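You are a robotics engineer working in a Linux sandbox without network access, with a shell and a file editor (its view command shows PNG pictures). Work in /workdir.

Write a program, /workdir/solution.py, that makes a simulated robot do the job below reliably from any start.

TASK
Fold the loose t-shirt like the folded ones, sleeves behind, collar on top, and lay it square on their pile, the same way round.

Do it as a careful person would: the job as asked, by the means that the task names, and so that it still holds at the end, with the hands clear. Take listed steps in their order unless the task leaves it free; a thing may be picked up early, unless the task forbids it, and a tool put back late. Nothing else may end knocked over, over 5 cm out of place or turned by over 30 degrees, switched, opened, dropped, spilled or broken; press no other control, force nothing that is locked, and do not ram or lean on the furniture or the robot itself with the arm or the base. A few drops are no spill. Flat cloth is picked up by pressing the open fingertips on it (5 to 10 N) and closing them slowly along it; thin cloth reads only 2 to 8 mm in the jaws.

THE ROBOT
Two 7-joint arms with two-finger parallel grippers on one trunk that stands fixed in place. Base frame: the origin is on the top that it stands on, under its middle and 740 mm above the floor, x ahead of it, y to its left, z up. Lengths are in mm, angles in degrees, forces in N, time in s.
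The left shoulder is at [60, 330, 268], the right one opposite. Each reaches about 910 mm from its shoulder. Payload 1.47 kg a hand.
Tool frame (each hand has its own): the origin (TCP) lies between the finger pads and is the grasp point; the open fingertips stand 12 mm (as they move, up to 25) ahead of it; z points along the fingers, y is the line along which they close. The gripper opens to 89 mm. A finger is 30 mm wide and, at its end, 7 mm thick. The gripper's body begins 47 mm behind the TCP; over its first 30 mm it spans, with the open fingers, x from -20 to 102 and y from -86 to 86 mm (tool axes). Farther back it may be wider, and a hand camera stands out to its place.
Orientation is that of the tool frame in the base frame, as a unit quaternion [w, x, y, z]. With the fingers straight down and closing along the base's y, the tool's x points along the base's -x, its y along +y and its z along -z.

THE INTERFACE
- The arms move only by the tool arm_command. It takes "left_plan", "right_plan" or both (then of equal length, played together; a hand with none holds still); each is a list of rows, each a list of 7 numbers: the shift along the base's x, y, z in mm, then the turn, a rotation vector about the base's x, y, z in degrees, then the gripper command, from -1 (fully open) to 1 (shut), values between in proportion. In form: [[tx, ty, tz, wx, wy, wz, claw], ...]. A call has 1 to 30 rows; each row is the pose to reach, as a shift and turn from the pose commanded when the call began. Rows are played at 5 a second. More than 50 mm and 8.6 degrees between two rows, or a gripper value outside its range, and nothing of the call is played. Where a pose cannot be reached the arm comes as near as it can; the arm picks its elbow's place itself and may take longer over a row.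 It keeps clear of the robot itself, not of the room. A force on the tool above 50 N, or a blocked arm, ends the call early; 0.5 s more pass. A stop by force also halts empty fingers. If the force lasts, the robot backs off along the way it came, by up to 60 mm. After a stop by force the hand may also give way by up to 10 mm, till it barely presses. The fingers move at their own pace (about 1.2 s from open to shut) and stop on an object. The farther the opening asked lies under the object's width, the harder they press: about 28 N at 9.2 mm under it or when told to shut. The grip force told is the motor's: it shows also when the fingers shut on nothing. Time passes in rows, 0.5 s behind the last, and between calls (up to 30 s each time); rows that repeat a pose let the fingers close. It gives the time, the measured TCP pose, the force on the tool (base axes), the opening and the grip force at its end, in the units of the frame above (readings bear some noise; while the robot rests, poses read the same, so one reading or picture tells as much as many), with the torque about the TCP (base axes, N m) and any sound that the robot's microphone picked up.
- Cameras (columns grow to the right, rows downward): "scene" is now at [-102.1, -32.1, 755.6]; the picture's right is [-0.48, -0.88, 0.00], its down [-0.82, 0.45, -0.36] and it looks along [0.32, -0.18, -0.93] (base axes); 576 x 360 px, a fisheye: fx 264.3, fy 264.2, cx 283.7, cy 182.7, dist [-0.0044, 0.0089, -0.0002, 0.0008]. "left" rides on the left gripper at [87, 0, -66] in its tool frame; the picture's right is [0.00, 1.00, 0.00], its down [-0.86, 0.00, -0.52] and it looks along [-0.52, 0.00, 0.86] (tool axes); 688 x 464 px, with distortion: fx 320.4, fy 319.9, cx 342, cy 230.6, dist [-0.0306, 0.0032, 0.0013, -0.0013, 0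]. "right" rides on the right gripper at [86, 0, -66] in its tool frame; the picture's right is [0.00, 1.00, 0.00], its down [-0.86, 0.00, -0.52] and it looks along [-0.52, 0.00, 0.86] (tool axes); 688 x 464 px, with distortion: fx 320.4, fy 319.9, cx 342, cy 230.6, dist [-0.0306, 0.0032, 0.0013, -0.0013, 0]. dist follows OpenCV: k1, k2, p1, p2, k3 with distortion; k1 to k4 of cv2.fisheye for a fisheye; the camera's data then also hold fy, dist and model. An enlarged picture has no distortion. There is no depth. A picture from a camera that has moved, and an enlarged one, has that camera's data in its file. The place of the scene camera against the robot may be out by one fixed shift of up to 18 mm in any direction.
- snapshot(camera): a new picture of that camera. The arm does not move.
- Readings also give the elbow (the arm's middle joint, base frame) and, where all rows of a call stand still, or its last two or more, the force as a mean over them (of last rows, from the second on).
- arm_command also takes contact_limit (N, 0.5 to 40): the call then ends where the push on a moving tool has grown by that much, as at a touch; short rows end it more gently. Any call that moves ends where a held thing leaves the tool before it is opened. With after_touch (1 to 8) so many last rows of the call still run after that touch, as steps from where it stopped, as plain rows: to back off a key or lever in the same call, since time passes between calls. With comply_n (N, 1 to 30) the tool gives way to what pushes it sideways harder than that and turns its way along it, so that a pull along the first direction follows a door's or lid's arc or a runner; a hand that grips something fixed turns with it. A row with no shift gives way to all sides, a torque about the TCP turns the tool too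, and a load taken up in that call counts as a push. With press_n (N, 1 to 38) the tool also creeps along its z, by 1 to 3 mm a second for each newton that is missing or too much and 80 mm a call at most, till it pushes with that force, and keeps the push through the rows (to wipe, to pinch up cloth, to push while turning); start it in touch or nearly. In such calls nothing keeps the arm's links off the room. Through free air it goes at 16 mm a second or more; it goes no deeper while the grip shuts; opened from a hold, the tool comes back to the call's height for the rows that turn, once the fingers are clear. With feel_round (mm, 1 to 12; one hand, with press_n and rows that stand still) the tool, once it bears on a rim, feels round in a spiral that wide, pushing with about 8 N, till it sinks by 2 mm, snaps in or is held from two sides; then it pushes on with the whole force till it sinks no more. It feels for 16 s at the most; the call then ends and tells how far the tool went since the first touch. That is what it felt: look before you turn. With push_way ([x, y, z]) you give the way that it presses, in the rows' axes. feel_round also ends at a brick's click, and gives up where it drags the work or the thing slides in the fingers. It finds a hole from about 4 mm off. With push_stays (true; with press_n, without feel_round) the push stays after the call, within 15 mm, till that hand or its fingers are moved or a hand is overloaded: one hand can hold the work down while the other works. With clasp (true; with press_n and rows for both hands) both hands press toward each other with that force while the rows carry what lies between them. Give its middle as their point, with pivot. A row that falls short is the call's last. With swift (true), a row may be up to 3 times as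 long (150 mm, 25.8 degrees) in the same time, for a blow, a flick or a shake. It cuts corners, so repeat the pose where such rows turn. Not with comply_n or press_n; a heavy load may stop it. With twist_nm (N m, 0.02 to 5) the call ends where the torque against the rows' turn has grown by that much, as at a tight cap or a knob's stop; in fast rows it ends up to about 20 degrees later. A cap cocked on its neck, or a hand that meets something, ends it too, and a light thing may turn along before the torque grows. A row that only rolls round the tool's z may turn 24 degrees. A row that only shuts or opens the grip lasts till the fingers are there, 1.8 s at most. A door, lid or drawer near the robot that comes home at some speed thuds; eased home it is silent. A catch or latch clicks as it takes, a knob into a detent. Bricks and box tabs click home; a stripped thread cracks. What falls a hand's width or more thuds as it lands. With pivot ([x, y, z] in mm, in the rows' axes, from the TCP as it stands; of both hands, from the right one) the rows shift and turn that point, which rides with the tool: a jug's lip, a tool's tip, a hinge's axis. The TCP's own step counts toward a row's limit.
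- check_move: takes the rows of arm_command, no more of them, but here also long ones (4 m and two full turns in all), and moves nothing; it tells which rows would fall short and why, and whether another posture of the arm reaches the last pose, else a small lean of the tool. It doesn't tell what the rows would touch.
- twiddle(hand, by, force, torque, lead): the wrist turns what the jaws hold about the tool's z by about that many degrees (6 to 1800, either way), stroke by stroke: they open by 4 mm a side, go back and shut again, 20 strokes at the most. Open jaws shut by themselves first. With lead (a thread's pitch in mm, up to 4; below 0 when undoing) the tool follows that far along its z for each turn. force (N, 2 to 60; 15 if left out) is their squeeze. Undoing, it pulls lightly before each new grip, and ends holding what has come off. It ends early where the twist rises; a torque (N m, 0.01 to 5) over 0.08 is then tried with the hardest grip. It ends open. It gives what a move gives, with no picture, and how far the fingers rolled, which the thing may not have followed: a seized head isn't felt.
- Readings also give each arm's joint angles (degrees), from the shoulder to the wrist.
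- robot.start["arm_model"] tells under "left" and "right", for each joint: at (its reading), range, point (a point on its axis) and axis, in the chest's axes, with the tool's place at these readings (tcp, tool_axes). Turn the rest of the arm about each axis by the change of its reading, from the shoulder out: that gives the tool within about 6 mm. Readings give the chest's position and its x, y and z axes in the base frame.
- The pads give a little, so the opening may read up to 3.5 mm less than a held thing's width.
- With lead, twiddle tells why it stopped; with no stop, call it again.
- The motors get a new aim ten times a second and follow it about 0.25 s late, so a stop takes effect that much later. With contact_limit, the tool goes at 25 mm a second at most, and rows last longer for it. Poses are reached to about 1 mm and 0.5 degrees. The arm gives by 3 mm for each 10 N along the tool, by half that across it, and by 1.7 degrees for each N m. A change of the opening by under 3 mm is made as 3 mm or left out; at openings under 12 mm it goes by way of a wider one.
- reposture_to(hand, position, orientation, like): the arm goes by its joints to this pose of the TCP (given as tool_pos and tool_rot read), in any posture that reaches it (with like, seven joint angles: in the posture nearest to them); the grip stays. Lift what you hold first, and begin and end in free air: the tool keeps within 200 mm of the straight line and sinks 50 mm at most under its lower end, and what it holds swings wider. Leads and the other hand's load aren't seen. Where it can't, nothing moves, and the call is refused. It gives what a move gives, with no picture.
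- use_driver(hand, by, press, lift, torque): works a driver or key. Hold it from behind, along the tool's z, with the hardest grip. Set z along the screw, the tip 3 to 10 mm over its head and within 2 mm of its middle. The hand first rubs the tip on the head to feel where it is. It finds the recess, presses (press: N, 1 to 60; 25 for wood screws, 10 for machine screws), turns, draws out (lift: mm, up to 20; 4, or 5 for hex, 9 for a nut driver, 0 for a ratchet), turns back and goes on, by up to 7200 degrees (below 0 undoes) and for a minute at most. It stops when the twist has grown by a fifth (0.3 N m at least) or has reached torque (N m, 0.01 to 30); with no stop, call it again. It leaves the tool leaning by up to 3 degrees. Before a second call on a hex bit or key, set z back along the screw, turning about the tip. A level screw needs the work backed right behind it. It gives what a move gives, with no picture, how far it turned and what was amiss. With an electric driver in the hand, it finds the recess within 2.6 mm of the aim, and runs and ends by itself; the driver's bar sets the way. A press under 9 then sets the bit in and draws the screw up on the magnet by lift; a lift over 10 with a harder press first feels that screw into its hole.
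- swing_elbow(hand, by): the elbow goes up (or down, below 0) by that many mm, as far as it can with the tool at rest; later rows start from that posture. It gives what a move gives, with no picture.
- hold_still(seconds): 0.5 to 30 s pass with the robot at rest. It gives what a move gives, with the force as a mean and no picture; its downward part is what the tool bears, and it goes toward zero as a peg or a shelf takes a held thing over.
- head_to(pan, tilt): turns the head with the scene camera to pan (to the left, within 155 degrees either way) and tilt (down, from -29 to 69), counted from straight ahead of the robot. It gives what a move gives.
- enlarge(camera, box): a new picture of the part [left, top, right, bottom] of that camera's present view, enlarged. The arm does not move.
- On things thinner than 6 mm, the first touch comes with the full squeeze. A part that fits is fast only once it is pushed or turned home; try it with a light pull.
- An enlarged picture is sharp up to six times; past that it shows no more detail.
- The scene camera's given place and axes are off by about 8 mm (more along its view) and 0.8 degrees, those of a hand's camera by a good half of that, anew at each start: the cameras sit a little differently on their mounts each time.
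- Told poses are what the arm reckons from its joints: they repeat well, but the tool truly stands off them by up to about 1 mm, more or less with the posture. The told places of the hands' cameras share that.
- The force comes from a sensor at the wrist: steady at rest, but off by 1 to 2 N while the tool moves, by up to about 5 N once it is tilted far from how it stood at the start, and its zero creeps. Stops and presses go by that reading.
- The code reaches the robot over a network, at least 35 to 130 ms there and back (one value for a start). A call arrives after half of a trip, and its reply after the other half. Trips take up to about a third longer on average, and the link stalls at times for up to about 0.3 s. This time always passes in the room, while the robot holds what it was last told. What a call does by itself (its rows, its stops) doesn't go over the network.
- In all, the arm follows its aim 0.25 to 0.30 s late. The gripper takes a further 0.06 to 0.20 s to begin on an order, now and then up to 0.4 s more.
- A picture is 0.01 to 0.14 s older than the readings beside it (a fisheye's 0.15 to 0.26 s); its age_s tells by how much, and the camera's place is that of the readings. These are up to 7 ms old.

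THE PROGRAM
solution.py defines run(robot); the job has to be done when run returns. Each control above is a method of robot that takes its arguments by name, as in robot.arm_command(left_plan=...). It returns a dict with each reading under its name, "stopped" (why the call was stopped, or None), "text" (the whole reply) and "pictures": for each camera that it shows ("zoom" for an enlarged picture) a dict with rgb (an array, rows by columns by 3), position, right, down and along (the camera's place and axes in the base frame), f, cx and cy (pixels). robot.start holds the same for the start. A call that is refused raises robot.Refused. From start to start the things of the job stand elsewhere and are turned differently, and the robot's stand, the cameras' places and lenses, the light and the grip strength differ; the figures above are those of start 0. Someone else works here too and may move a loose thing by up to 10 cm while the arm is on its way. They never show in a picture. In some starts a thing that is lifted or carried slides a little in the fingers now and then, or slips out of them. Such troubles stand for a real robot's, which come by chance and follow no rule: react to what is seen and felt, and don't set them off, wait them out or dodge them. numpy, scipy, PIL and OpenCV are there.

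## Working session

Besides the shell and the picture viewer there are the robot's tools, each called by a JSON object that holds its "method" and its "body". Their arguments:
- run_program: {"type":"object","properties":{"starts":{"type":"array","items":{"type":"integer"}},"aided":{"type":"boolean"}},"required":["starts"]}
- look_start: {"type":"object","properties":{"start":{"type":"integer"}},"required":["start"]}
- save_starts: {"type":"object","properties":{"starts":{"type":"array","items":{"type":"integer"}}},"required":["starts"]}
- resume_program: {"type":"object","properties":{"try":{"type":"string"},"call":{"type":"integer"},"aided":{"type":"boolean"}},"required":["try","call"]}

Start 0 reads:
time: 0.0
left_tool_pos: [380.6, 94.6, 343.0]
left_tool_rot: [-0.001, -0.004, 1.0, 0.0]
left_force: [0.0, 0.0, 0.0]
left_wrist_torque: [0.0, 0.0, 0.0]
left_finger_gap: 88.8
left_finger_force: 0.1
left_joint angles: [48.4, -15.9, -10.3, 114.2, -2.8, 81.6, -140.7]
left_elbow: [47.2, 359.2, 564.1]
right_tool_pos: [400.5, -231.5, 288.4]
right_tool_rot: [0.001, 0.001, 1.0, 0.0]
right_force: [0.0, 0.0, 0.0]
right_wrist_torque: [0.0, 0.0, 0.0]
right_finger_gap: 88.8
right_finger_force: 0.0
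right_joint angles: [76.8, -38.9, -46.2, 128.9, -27.3, 81.2, -137.8]
right_elbow: [61.1, -490.0, 519.0]
chest position: [-0.0, 0.0, 268.0]
chest axes: [[1.0, 0.0, 0.0], [0.0, 1.0, 0.0], [0.0, 0.0, 1.0]]
head pan, tilt: [-29.0, 68.8]
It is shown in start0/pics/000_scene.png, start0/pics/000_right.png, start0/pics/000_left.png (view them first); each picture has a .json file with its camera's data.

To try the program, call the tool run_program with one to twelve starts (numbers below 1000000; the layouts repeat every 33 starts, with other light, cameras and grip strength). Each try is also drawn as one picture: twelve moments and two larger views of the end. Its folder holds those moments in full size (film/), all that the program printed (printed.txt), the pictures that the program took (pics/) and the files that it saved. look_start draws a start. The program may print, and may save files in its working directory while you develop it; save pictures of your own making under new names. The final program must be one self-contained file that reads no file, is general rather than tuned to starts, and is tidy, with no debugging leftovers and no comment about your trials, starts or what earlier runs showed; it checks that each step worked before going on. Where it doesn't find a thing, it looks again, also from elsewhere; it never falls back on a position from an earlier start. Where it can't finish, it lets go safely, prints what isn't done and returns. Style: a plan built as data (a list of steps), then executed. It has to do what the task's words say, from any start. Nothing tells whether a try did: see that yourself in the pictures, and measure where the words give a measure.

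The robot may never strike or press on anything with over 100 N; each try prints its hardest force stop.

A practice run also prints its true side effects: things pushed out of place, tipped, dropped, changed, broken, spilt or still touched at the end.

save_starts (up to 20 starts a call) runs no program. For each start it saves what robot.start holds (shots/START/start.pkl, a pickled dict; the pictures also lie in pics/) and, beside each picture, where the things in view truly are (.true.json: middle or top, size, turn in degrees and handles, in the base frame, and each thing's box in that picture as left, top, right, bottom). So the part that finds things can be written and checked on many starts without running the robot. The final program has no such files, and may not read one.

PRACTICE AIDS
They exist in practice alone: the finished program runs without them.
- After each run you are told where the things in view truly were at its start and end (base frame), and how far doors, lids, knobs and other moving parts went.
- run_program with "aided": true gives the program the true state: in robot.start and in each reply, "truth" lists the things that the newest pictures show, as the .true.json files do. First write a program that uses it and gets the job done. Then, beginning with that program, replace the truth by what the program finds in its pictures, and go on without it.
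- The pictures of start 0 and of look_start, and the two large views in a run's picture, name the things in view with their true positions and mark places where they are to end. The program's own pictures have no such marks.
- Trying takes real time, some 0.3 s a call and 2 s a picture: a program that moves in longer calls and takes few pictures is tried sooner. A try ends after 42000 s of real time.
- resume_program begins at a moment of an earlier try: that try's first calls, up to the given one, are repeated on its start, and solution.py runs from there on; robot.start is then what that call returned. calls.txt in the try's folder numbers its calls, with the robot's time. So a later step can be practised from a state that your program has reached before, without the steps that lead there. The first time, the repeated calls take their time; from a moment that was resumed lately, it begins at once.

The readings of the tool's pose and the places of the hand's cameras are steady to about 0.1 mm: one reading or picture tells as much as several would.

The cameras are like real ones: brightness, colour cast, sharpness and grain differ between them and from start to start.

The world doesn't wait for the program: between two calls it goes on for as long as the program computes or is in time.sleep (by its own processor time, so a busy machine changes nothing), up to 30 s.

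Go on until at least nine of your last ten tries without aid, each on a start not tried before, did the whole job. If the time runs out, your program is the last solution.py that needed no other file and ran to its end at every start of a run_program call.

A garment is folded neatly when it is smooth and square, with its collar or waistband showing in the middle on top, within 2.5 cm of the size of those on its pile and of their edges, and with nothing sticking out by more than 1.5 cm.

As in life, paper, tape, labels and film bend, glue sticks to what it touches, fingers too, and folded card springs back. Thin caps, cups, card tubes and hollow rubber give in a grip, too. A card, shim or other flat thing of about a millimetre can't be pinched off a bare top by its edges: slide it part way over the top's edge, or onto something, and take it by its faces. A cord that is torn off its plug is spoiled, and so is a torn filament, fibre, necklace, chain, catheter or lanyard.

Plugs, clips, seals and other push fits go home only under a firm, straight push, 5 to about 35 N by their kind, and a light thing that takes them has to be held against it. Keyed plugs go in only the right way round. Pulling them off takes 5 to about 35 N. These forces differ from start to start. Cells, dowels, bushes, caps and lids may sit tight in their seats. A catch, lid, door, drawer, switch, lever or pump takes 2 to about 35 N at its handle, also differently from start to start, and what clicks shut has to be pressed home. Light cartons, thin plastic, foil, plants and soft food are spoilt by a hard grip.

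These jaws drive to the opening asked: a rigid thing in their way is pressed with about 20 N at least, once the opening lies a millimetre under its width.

```bash
cd /workdir; ls -laR . | head -50; cat start0/pics/*.json; nproc; free -g; python3 -c "import cv2, scipy, numpy; print(cv2.__version__, scipy.__version__, numpy.__version__)"
```

```text
.:
total 16
drwxr-xr-x  4 agent agent 4096 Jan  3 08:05 .
drwxr-xr-x 22 root  root  4096 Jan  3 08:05 ..
drwxr-xr-x  2 agent agent 4096 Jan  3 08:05 pics
drwxr-xr-x  3 agent agent 4096 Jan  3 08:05 start0

./pics:
total 8
drwxr-xr-x 2 agent agent 4096 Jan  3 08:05 .
drwxr-xr-x 4 agent agent 4096 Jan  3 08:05 ..

./start0:
total 12
drwxr-xr-x 3 agent agent 4096 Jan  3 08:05 .
drwxr-xr-x 4 agent agent 4096 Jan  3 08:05 ..
drwxr-xr-x 2 agent agent 4096 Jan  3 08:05 pics

./start0/pics:
total 984
drwxr-xr-x 2 agent agent   4096 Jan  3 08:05 .
drwxr-xr-x 3 agent agent   4096 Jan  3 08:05 ..
-rw-r--r-- 1 agent agent    269 Jan  1  1970 000_left.json
-rw-r--r-- 1 agent agent 317505 Jan  1  1970 000_left.png
-rw-r--r-- 1 agent agent    273 Jan  1  1970 000_right.json
-rw-r--r-- 1 agent agent 371445 Jan  1  1970 000_right.png
-rw-r--r-- 1 agent agent    272 Jan  1  1970 000_scene.json
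-rw-r--r-- 1 agent agent 292516 Jan  1  1970 000_scene.png
{"position": [294.1, 94.1, 409.2], "right": [-0.0092, 1.0, 0.0015], "down": [0.8566, 0.0071, 0.5159], "along": [0.5158, 0.006, -0.8567], "f": 320.4, "cx": 342.0, "cy": 230.6, "fy": 319.9, "dist": [-0.0306, 0.0032, 0.0013, -0.0013, 0], "model": "radial", "age_s": 0.106}{"position": [314.1, -230.1, 353.9], "right": [-0.0001, 1.0, 0.0009], "down": [0.8557, -0.0004, 0.5176], "along": [0.5176, 0.0008, -0.8557], "f": 320.4, "cx": 342.0, "cy": 230.6, "fy": 319.9, "dist": [-0.0306, 0.0032, 0.0013, -0.0013, 0], "model": "radial", "age_s": 0.104}{"position": [-102.1, -32.1, 755.6], "right": [-0.4841, -0.875, 0.0], "down": [-0.8155, 0.4512, -0.3624], "along": [0.3171, -0.1754, -0.932], "f": 264.3, "cx": 283.7, "cy": 182.7, "fy": 264.2, "dist": [-0.0044, 0.0089, -0.0002, 0.0008], "model": "fisheye", "age_s": 0.161}2
               total        used        free      shared  buff/cache   available
Mem:               3           0           3           0           0           3
Swap:              0           0           0
4.12.0 1.16.1 2.3.5
```

View /workdir/start0/pics/000_scene.png

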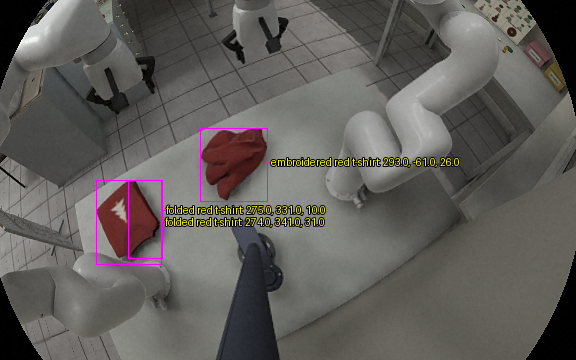

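View /workdir/start0/pics/000_right.png

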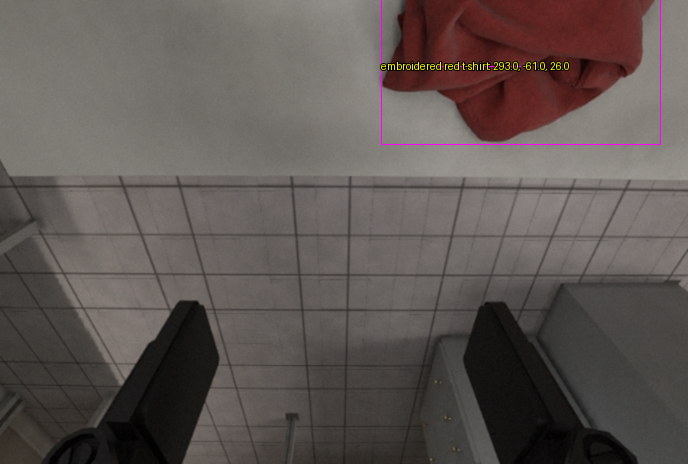

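View /workdir/start0/pics/000_left.png

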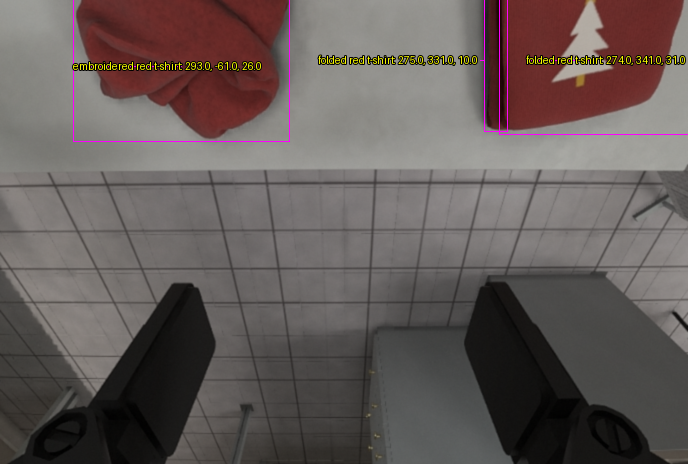

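{"method": "save_starts", "body": {"starts": [0,1,2,3,4,5,6,7,8,9,10,11,12,13,14,15,16,17,18,19]}}

```text
shots/0: start.pkl, pics/000_scene.true.json, pics/000_right.true.json, pics/000_left.true.json
shots/1: start.pkl, pics/000_scene.true.json, pics/000_right.true.json, pics/000_left.true.json
shots/2: start.pkl, pics/000_scene.true.json, pics/000_right.true.json, pics/000_left.true.json
shots/3: start.pkl, pics/000_scene.true.json, pics/000_right.true.json, pics/000_left.true.json
shots/4: start.pkl, pics/000_scene.true.json, pics/000_right.true.json, pics/000_left.true.json
shots/5: start.pkl, pics/000_scene.true.json, pics/000_right.true.json, pics/000_left.true.json
shots/6: start.pkl, pics/000_scene.true.json, pics/000_right.true.json, pics/000_left.true.json
shots/7: start.pkl, pics/000_scene.true.json, pics/000_right.true.json, pics/000_left.true.json
shots/8: start.pkl, pics/000_scene.true.json, pics/000_right.true.json, pics/000_left.true.json
shots/9: start.pkl, pics/000_scene.true.json, pics/000_right.true.json, pics/000_left.true.json
shots/10: start.pkl, pics/000_scene.true.json, pics/000_right.true.json, pics/000_left.true.json
shots/11: start.pkl, pics/000_scene.true.json, pics/000_right.true.json, pics/000_left.true.json
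shots/12: start.pkl, pics/000_scene.true.json, pics/000_right.true.json, pics/000_left.true.json
shots/13: start.pkl, pics/000_scene.true.json, pics/000_right.true.json, pics/000_left.true.json
shots/14: start.pkl, pics/000_scene.true.json, pics/000_right.true.json, pics/000_left.true.json
shots/15: start.pkl, pics/000_scene.true.json, pics/000_right.true.json, pics/000_left.true.json
shots/16: start.pkl, pics/000_scene.true.json, pics/000_right.true.json, pics/000_left.true.json
shots/17: start.pkl, pics/000_scene.true.json, pics/000_right.true.json, pics/000_left.true.json
shots/18: start.pkl, pics/000_scene.true.json, pics/000_right.true.json, pics/000_left.true.json
shots/19: start.pkl, pics/000_scene.true.json, pics/000_right.true.json, pics/000_left.true.json
```

{"method": "save_starts", "body": {"starts": [20,21,22,23,24,25,26,27,28,29,30,31,32,33,34,66]}}

```text
shots/20: start.pkl, pics/000_scene.true.json, pics/000_right.true.json, pics/000_left.true.json
shots/21: start.pkl, pics/000_scene.true.json, pics/000_right.true.json, pics/000_left.true.json
shots/22: start.pkl, pics/000_scene.true.json, pics/000_right.true.json, pics/000_left.true.json
shots/23: start.pkl, pics/000_scene.true.json, pics/000_right.true.json, pics/000_left.true.json
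shots/24: start.pkl, pics/000_scene.true.json, pics/000_right.true.json, pics/000_left.true.json
start 25: the simulator could not run this start; take another
shots/26: start.pkl, pics/000_scene.true.json, pics/000_right.true.json, pics/000_left.true.json
shots/27: start.pkl, pics/000_scene.true.json, pics/000_right.true.json, pics/000_left.true.json
shots/28: start.pkl, pics/000_scene.true.json, pics/000_right.true.json, pics/000_left.true.json
shots/29: start.pkl, pics/000_scene.true.json, pics/000_right.true.json, pics/000_left.true.json
shots/30: start.pkl, pics/000_scene.true.json, pics/000_right.true.json, pics/000_left.true.json
shots/31: start.pkl, pics/000_scene.true.json, pics/000_right.true.json, pics/000_left.true.json
shots/32: start.pkl, pics/000_scene.true.json, pics/000_right.true.json, pics/000_left.true.json
shots/33: start.pkl, pics/000_scene.true.json, pics/000_right.true.json, pics/000_left.true.json
shots/34: start.pkl, pics/000_scene.true.json, pics/000_right.true.json, pics/000_left.true.json
shots/66: start.pkl, pics/000_scene.true.json, pics/000_right.true.json, pics/000_left.true.json
```

```bash
cd /workdir; ls shots/0 shots/0/pics; cat shots/0/pics/000_scene.true.json; echo; python3 -c "
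import pickle
d=pickle.load(open('shots/0/start.pkl','rb'))
for k,v in d.items():
    if k=='pictures':
        for c,p in v.items(): print(c,{kk:(vv if kk!='rgb' else vv.shape) for kk,vv in p.items()})
    else: print(k,repr(v))
"; pip list 2>/dev/null; which gcc g++ cc clang
```

```text
shots/0:
pics
start.pkl

shots/0/pics:
000_left.json
000_left.png
000_left.true.json
000_right.json
000_right.png
000_right.true.json
000_scene.json
000_scene.png
000_scene.true.json
{"time_s": 0.0, "things": [{"name": "embroidered red t-shirt", "centre": [293.0, -61.0, 26.0], "corners": [[349.0, 24.0, 23.0], [181.0, 12.0, 7.0], [278.0, -175.0, 8.0], [409.0, -78.0, 6.0]], "top_z": 73.0, "own_corners": [[275.0, -58.0, 1.0], [318.0, -109.0, 1.0], [345.0, -141.0, 5.0], [216.0, 0.0, 1.0]], "lies_open": 0.24, "neck": [313.0, -175.0, 1.0], "box": [200, 128, 267, 201]}, {"name": "folded red t-shirt", "centre": [274.0, 341.0, 31.0], "size": [189.0, 229.0, 21.0], "yaw": 103.0, "tilt": 0, "foot_top_z": [21.0, 42.0], "box": [96, 180, 161, 264]}, {"name": "folded red t-shirt", "centre": [275.0, 331.0, 10.0], "size": [189.0, 229.0, 21.0], "yaw": 100.0, "tilt": 0, "foot_top_z": [-2.0, 22.0], "box": [128, 180, 162, 258]}]}
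stopped None
text 'time: 0.0\nleft_tool_pos: [380.6, 94.6, 343.0]\nleft_tool_rot: [-0.001, -0.004, 1.0, 0.0]\nleft_force: [0.0, 0.0, 0.0]\nleft_wrist_torque: [0.0, 0.0, 0.0]\nleft_finger_gap: 88.8\nleft_finger_force: 0.1\nleft_joint angles: [48.4, -15.9, -10.3, 114.2, -2.8, 81.6, -140.7]\nleft_elbow: [47.2, 359.2, 564.1]\nright_tool_pos: [400.5, -231.5, 288.4]\nright_tool_rot: [0.001, 0.001, 1.0, 0.0]\nright_force: [0.0, 0.0, 0.0]\nright_wrist_torque: [0.0, 0.0, 0.0]\nright_finger_gap: 88.8\nright_finger_force: 0.0\nright_joint angles: [76.8, -38.9, -46.2, 128.9, -27.3, 81.2, -137.8]\nright_elbow: [61.1, -490.0, 519.0]\nchest position: [-0.0, 0.0, 268.0]\nchest axes: [[1.0, 0.0, 0.0], [0.0, 1.0, 0.0], [0.0, 0.0, 1.0]]\nhead pan, tilt: [-29.0, 68.8]'
time 0.0
left_tool_pos [380.6, 94.6, 343.0]
left_tool_rot [-0.001, -0.004, 1.0, 0.0]
left_force [0.0, 0.0, 0.0]
left_wrist_torque [0.0, 0.0, 0.0]
left_finger_gap 88.8
left_finger_force 0.1
left_joint angles [48.4, -15.9, -10.3, 114.2, -2.8, 81.6, -140.7]
left_elbow [47.2, 359.2, 564.1]
right_tool_pos [400.5, -231.5, 288.4]
right_tool_rot [0.001, 0.001, 1.0, 0.0]
right_force [0.0, 0.0, 0.0]
right_wrist_torque [0.0, 0.0, 0.0]
right_finger_gap 88.8
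right_finger_force 0.0
right_joint angles [76.8, -38.9, -46.2, 128.9, -27.3, 81.2, -137.8]
right_elbow [61.1, -490.0, 519.0]
chest position [-0.0, 0.0, 268.0]
chest axes [[1.0, 0.0, 0.0], [0.0, 1.0, 0.0], [0.0, 0.0, 1.0]]
head pan, tilt [-29.0, 68.8]
scene {'position': array([-102.1,  -32.1,  755.6]), 'right': array([-0.4841, -0.875 ,  0.    ]), 'down': array([-0.8155,  0.4512, -0.3624]), 'along': array([ 0.3171, -0.1754, -0.932 ]), 'f': 264.3, 'cx': 283.7, 'cy': 182.7, 'fy': 264.2, 'dist': array([-0.0044,  0.0089, -0.0002,  0.0008]), 'model': 'fisheye', 'age_s': 0.161, 'rgb': (360, 576, 3)}
right {'position': array([ 314.1, -230.1,  353.9]), 'right': array([-1.e-04,  1.e+00,  9.e-04]), 'down': array([ 8.557e-01, -4.000e-04,  5.176e-01]), 'along': array([ 5.176e-01,  8.000e-04, -8.557e-01]), 'f': 320.4, 'cx': 342.0, 'cy': 230.6, 'fy': 319.9, 'dist': array([-0.0306,  0.0032,  0.0013, -0.0013,  0.    ]), 'model': 'radial', 'age_s': 0.104, 'rgb': (464, 688, 3)}
left {'position': array([294.1,  94.1, 409.2]), 'right': array([-0.0092,  1.    ,  0.0015]), 'down': array([0.8566, 0.0071, 0.5159]), 'along': array([ 0.5158,  0.006 , -0.8567]), 'f': 320.4, 'cx': 342.0, 'cy': 230.6, 'fy': 319.9, 'dist': array([-0.0306,  0.0032,  0.0013, -0.0013,  0.    ]), 'model': 'radial', 'age_s': 0.106, 'rgb': (464, 688, 3)}
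arm_model {'left': {'at': [48.41, -15.91, -10.3, 114.19, -2.82, 81.57, -140.66], 'range': [[-175.0, 175.0], [-116.0, 118.0], [-175.0, 175.0], [-3.0, 181.0], [-175.0, 175.0], [-95.0, 178.0], [-175.0, 175.0]], 'point': [[60.0, 330.0, 0.0], [60.0, 330.0, 0.0], [6.7, 390.1, 281.8], [46.7, 359.2, 296.0], [321.6, 142.2, 321.9], [321.6, 142.2, 321.9], [380.6, 94.5, 224.8]], 'axis': [[0.0, 0.0, -1.0], [0.7479, 0.6638, 0.0], [0.182, -0.2051, -0.9617], [0.6217, 0.7817, -0.049], [-0.7695, 0.6212, 0.1479], [0.6281, 0.7781, -0.0003], [0.0012, -0.0006, 1.0]], 'slides': [False, False, False, False, False, False, False], 'tcp': [380.4, 94.6, 75.0], 'tool_axes': [[-1.0, -0.0076, 0.0012], [-0.0076, 1.0, 0.0006], [-0.0012, 0.0006, -1.0]]}, 'right': {'at': [76.76, -38.85, -46.25, 128.91, -27.31, 81.24, -137.8], 'range': [[-175.0, 175.0], [-116.0, 118.0], [-175.0, 175.0], [-3.0, 181.0], [-175.0, 175.0], [-95.0, 178.0], [-175.0, 175.0]], 'point': [[60.0, -330.0, 0.0], [60.0, -330.0, 0.0], [17.9, -508.9, 228.2], [61.3, -490.1, 251.0], [344.0, -282.5, 267.1], [344.0, -282.5, 267.1], [400.5, -231.5, 170.2]], 'axis': [[0.0, 0.0, 1.0], [-0.9734, 0.2291, 0.0], [-0.1437, -0.6106, 0.7788], [-0.5443, 0.706, 0.4531], [0.7334, 0.6627, -0.1516], [-0.6705, 0.7419, -0.0005], [0.0009, 0.0002, -1.0]], 'slides': [False, False, False, False, False, False, False], 'tcp': [400.6, -231.5, 20.4], 'tool_axes': [[-1.0, 0.0016, -0.0009], [0.0016, 1.0, 0.0002], [0.0009, 0.0002, -1.0]]}}which: no gcc in (/usr/local/sbin:/usr/local/bin:/usr/sbin:/usr/bin:/sbin:/bin)
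which: no g++ in (/usr/local/sbin:/usr/local/bin:/usr/sbin:/usr/bin:/sbin:/bin)
which: no cc in (/usr/local/sbin:/usr/local/bin:/usr/sbin:/usr/bin:/sbin:/bin)
which: no clang in (/usr/local/sbin:/usr/local/bin:/usr/sbin:/usr/bin:/sbin:/bin)
```

```bash
cd /workdir; mkdir -p dev view; cat > dev/mont0.py <<'E'
import cv2,numpy as np,json,os
S=[s for s in list(range(35))+[66] if s!=25]
for k in range(0,len(S),12):
    ims=[]
    for s in S[k:k+12]:
        im=cv2.imread(f'shots/{s}/pics/000_scene.png'); im=cv2.resize(im,(576,360))
        cv2.putText(im,str(s),(5,25),0,0.9,(0,255,255),2); ims.append(im)
    while len(ims)<12: ims.append(np.zeros_like(ims[0]))
    cv2.imwrite(f'view/m{k//12}.png',np.vstack([np.hstack(ims[i:i+3]) for i in range(0,12,3)]))
for s in S:
    t=json.load(open(f'shots/{s}/pics/000_scene.true.json'))
    print(s)
    for th in t['things']:
        th.pop('box'); print('   ',th)
E
python3 dev/mont0.py; python3 -c "
import pkgutil
print([m.name for m in pkgutil.iter_modules() if 'site-packages' in str(m.module_finder)])"; python3 --version; lscpu | head -40
```

```text
0
    {'name': 'embroidered red t-shirt', 'centre': [293.0, -61.0, 26.0], 'corners': [[349.0, 24.0, 23.0], [181.0, 12.0, 7.0], [278.0, -175.0, 8.0], [409.0, -78.0, 6.0]], 'top_z': 73.0, 'own_corners': [[275.0, -58.0, 1.0], [318.0, -109.0, 1.0], [345.0, -141.0, 5.0], [216.0, 0.0, 1.0]], 'lies_open': 0.24, 'neck': [313.0, -175.0, 1.0]}
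    {'name': 'folded red t-shirt', 'centre': [274.0, 341.0, 31.0], 'size': [189.0, 229.0, 21.0], 'yaw': 103.0, 'tilt': 0, 'foot_top_z': [21.0, 42.0]}
    {'name': 'folded red t-shirt', 'centre': [275.0, 331.0, 10.0], 'size': [189.0, 229.0, 21.0], 'yaw': 100.0, 'tilt': 0, 'foot_top_z': [-2.0, 22.0]}
1
    {'name': 'embroidered red t-shirt', 'centre': [230.0, 82.0, 26.0], 'corners': [[307.0, 147.0, 31.0], [150.0, 191.0, 7.0], [176.0, -19.0, 8.0], [333.0, 26.0, 5.0]], 'top_z': 73.0, 'own_corners': [[214.0, 92.0, 1.0], [236.0, 29.0, 1.0], [251.0, -10.0, 5.0], [179.0, 167.0, 1.0]], 'lies_open': 0.23, 'neck': [209.0, -31.0, 1.0]}
    {'name': 'folded red t-shirt', 'centre': [321.0, 390.0, 31.0], 'size': [189.0, 229.0, 21.0], 'yaw': 80.0, 'tilt': 0, 'foot_top_z': [21.0, 42.0]}
    {'name': 'folded red t-shirt', 'centre': [323.0, 390.0, 10.0], 'size': [189.0, 229.0, 21.0], 'yaw': 77.0, 'tilt': 0, 'foot_top_z': [-2.0, 22.0]}
2
    {'name': 'embroidered red t-shirt', 'centre': [266.0, -118.0, 26.0], 'corners': [[300.0, -23.0, 31.0], [143.0, -64.0, 7.0], [269.0, -233.0, 8.0], [383.0, -116.0, 5.0]], 'top_z': 73.0, 'own_corners': [[247.0, -118.0, 1.0], [298.0, -161.0, 1.0], [330.0, -188.0, 5.0], [179.0, -70.0, 1.0]], 'lies_open': 0.24, 'neck': [304.0, -226.0, 1.0]}
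    {'name': 'folded red t-shirt', 'centre': [253.0, 151.0, 31.0], 'size': [189.0, 229.0, 21.0], 'yaw': 101.0, 'tilt': 0, 'foot_top_z': [21.0, 42.0]}
    {'name': 'folded red t-shirt', 'centre': [253.0, 141.0, 10.0], 'size': [189.0, 229.0, 21.0], 'yaw': 98.0, 'tilt': 0, 'foot_top_z': [-2.0, 22.0]}
3
    {'name': 'embroidered red t-shirt', 'centre': [315.0, -132.0, 26.0], 'corners': [[367.0, -46.0, 31.0], [205.0, -54.0, 7.0], [295.0, -245.0, 8.0], [430.0, -153.0, 5.0]], 'top_z': 73.0, 'own_corners': [[296.0, -128.0, 1.0], [337.0, -180.0, 1.0], [364.0, -213.0, 5.0], [240.0, -68.0, 1.0]], 'lies_open': 0.24, 'neck': [330.0, -246.0, 1.0]}
    {'name': 'folded red t-shirt', 'centre': [198.0, 157.0, 31.0], 'size': [189.0, 229.0, 21.0], 'yaw': 99.0, 'tilt': 0, 'foot_top_z': [21.0, 42.0]}
    {'name': 'folded red t-shirt', 'centre': [198.0, 148.0, 10.0], 'size': [189.0, 229.0, 21.0], 'yaw': 96.0, 'tilt': 0, 'foot_top_z': [-2.0, 22.0]}
4
    {'name': 'embroidered red t-shirt', 'centre': [310.0, 123.0, 26.0], 'corners': [[255.0, 246.0, 7.0], [235.0, 36.0, 8.0], [398.0, 45.0, 5.0], [403.0, 163.0, 23.0]], 'top_z': 73.0, 'own_corners': [[296.0, 136.0, 1.0], [304.0, 69.0, 1.0], [310.0, 28.0, 5.0], [279.0, 217.0, 1.0]], 'lies_open': 0.24, 'neck': [264.0, 17.0, 1.0]}
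    {'name': 'folded red t-shirt', 'centre': [279.0, 409.0, 31.0], 'size': [189.0, 229.0, 21.0], 'yaw': 85.0, 'tilt': 0, 'foot_top_z': [21.0, 42.0]}
    {'name': 'folded red t-shirt', 'centre': [281.0, 410.0, 10.0], 'size': [189.0, 229.0, 21.0], 'yaw': 82.0, 'tilt': 0, 'foot_top_z': [-2.0, 22.0]}
5
    {'name': 'embroidered red t-shirt', 'centre': [197.0, 46.0, 26.0], 'corners': [[146.0, -41.0, 31.0], [308.0, -29.0, 7.0], [214.0, 159.0, 8.0], [81.0, 65.0, 5.0]], 'top_z': 73.0, 'own_corners': [[215.0, 42.0, 1.0], [173.0, 94.0, 1.0], [146.0, 126.0, 5.0], [273.0, -17.0, 1.0]], 'lies_open': 0.24, 'neck': [179.0, 160.0, 1.0]}
    {'name': 'folded red t-shirt', 'centre': [275.0, -282.0, 31.0], 'size': [189.0, 229.0, 21.0], 'yaw': -93.0, 'tilt': 0, 'foot_top_z': [21.0, 42.0]}
    {'name': 'folded red t-shirt', 'centre': [273.0, -282.0, 10.0], 'size': [189.0, 229.0, 21.0], 'yaw': -96.0, 'tilt': 0, 'foot_top_z': [-2.0, 22.0]}
6
    {'name': 'embroidered red t-shirt', 'centre': [303.0, -178.0, 26.0], 'corners': [[250.0, -55.0, 7.0], [227.0, -264.0, 8.0], [390.0, -257.0, 5.0], [392.0, -132.0, 31.0]], 'top_z': 73.0, 'own_corners': [[289.0, -165.0, 1.0], [297.0, -232.0, 1.0], [302.0, -273.0, 5.0], [273.0, -84.0, 1.0]], 'lies_open': 0.24, 'neck': [256.0, -283.0, 1.0]}
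    {'name': 'folded red t-shirt', 'centre': [190.0, 120.0, 31.0], 'size': [189.0, 229.0, 21.0], 'yaw': 90.0, 'tilt': 0, 'foot_top_z': [21.0, 42.0]}
    {'name': 'folded red t-shirt', 'centre': [191.0, 118.0, 10.0], 'size': [189.0, 229.0, 21.0], 'yaw': 87.0, 'tilt': 0, 'foot_top_z': [-2.0, 22.0]}
7
    {'name': 'embroidered red t-shirt', 'centre': [167.0, -159.0, 26.0], 'corners': [[87.0, -220.0, 31.0], [241.0, -272.0, 7.0], [227.0, -62.0, 8.0], [68.0, -98.0, 5.0]], 'top_z': 73.0, 'own_corners': [[183.0, -170.0, 1.0], [164.0, -106.0, 1.0], [151.0, -66.0, 5.0], [213.0, -247.0, 1.0]], 'lies_open': 0.24, 'neck': [195.0, -48.0, 1.0]}
    {'name': 'folded red t-shirt', 'centre': [106.0, -542.0, 31.0], 'size': [189.0, 229.0, 21.0], 'yaw': -91.0, 'tilt': 0, 'foot_top_z': [21.0, 42.0]}
    {'name': 'folded red t-shirt', 'centre': [104.0, -540.0, 10.0], 'size': [189.0, 229.0, 21.0], 'yaw': -94.0, 'tilt': 0, 'foot_top_z': [-2.0, 22.0]}
8
    {'name': 'embroidered red t-shirt', 'centre': [200.0, 95.0, 26.0], 'corners': [[129.0, 24.0, 31.0], [289.0, -7.0, 7.0], [247.0, 200.0, 8.0], [94.0, 143.0, 5.0]], 'top_z': 73.0, 'own_corners': [[217.0, 87.0, 1.0], [190.0, 148.0, 1.0], [172.0, 186.0, 5.0], [258.0, 14.0, 1.0]], 'lies_open': 0.24, 'neck': [213.0, 209.0, 1.0]}
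    {'name': 'folded red t-shirt', 'centre': [221.0, -165.0, 31.0], 'size': [189.0, 229.0, 21.0], 'yaw': -88.0, 'tilt': 0, 'foot_top_z': [21.0, 42.0]}
    {'name': 'folded red t-shirt', 'centre': [219.0, -161.0, 10.0], 'size': [189.0, 229.0, 21.0], 'yaw': -91.0, 'tilt': 0, 'foot_top_z': [-2.0, 22.0]}
9
    {'name': 'embroidered red t-shirt', 'centre': [182.0, 151.0, 26.0], 'corners': [[235.0, 237.0, 31.0], [72.0, 230.0, 7.0], [161.0, 38.0, 8.0], [297.0, 129.0, 5.0]], 'top_z': 73.0, 'own_corners': [[163.0, 155.0, 1.0], [204.0, 102.0, 1.0], [230.0, 69.0, 5.0], [107.0, 216.0, 1.0]], 'lies_open': 0.24, 'neck': [196.0, 37.0, 1.0]}
    {'name': 'folded red t-shirt', 'centre': [166.0, 545.0, 31.0], 'size': [189.0, 229.0, 21.0], 'yaw': 67.0, 'tilt': 0, 'foot_top_z': [21.0, 42.0]}
['OpenGL', 'PIL', 'absl', 'etils', 'fsspec', 'glfw', 'importlib_resources', 'mujoco', 'numpy', 'scipy', 'typing_extensions', 'zipp']
Python 3.13.15Traceback (most recent call last):
  File "/workdir/dev/mont0.py", line 14, in <module>
    th.pop('box'); print('   ',th)
    ~~~~~~^^^^^^^
KeyError: 'box'
bash: lscpu: command not found
```

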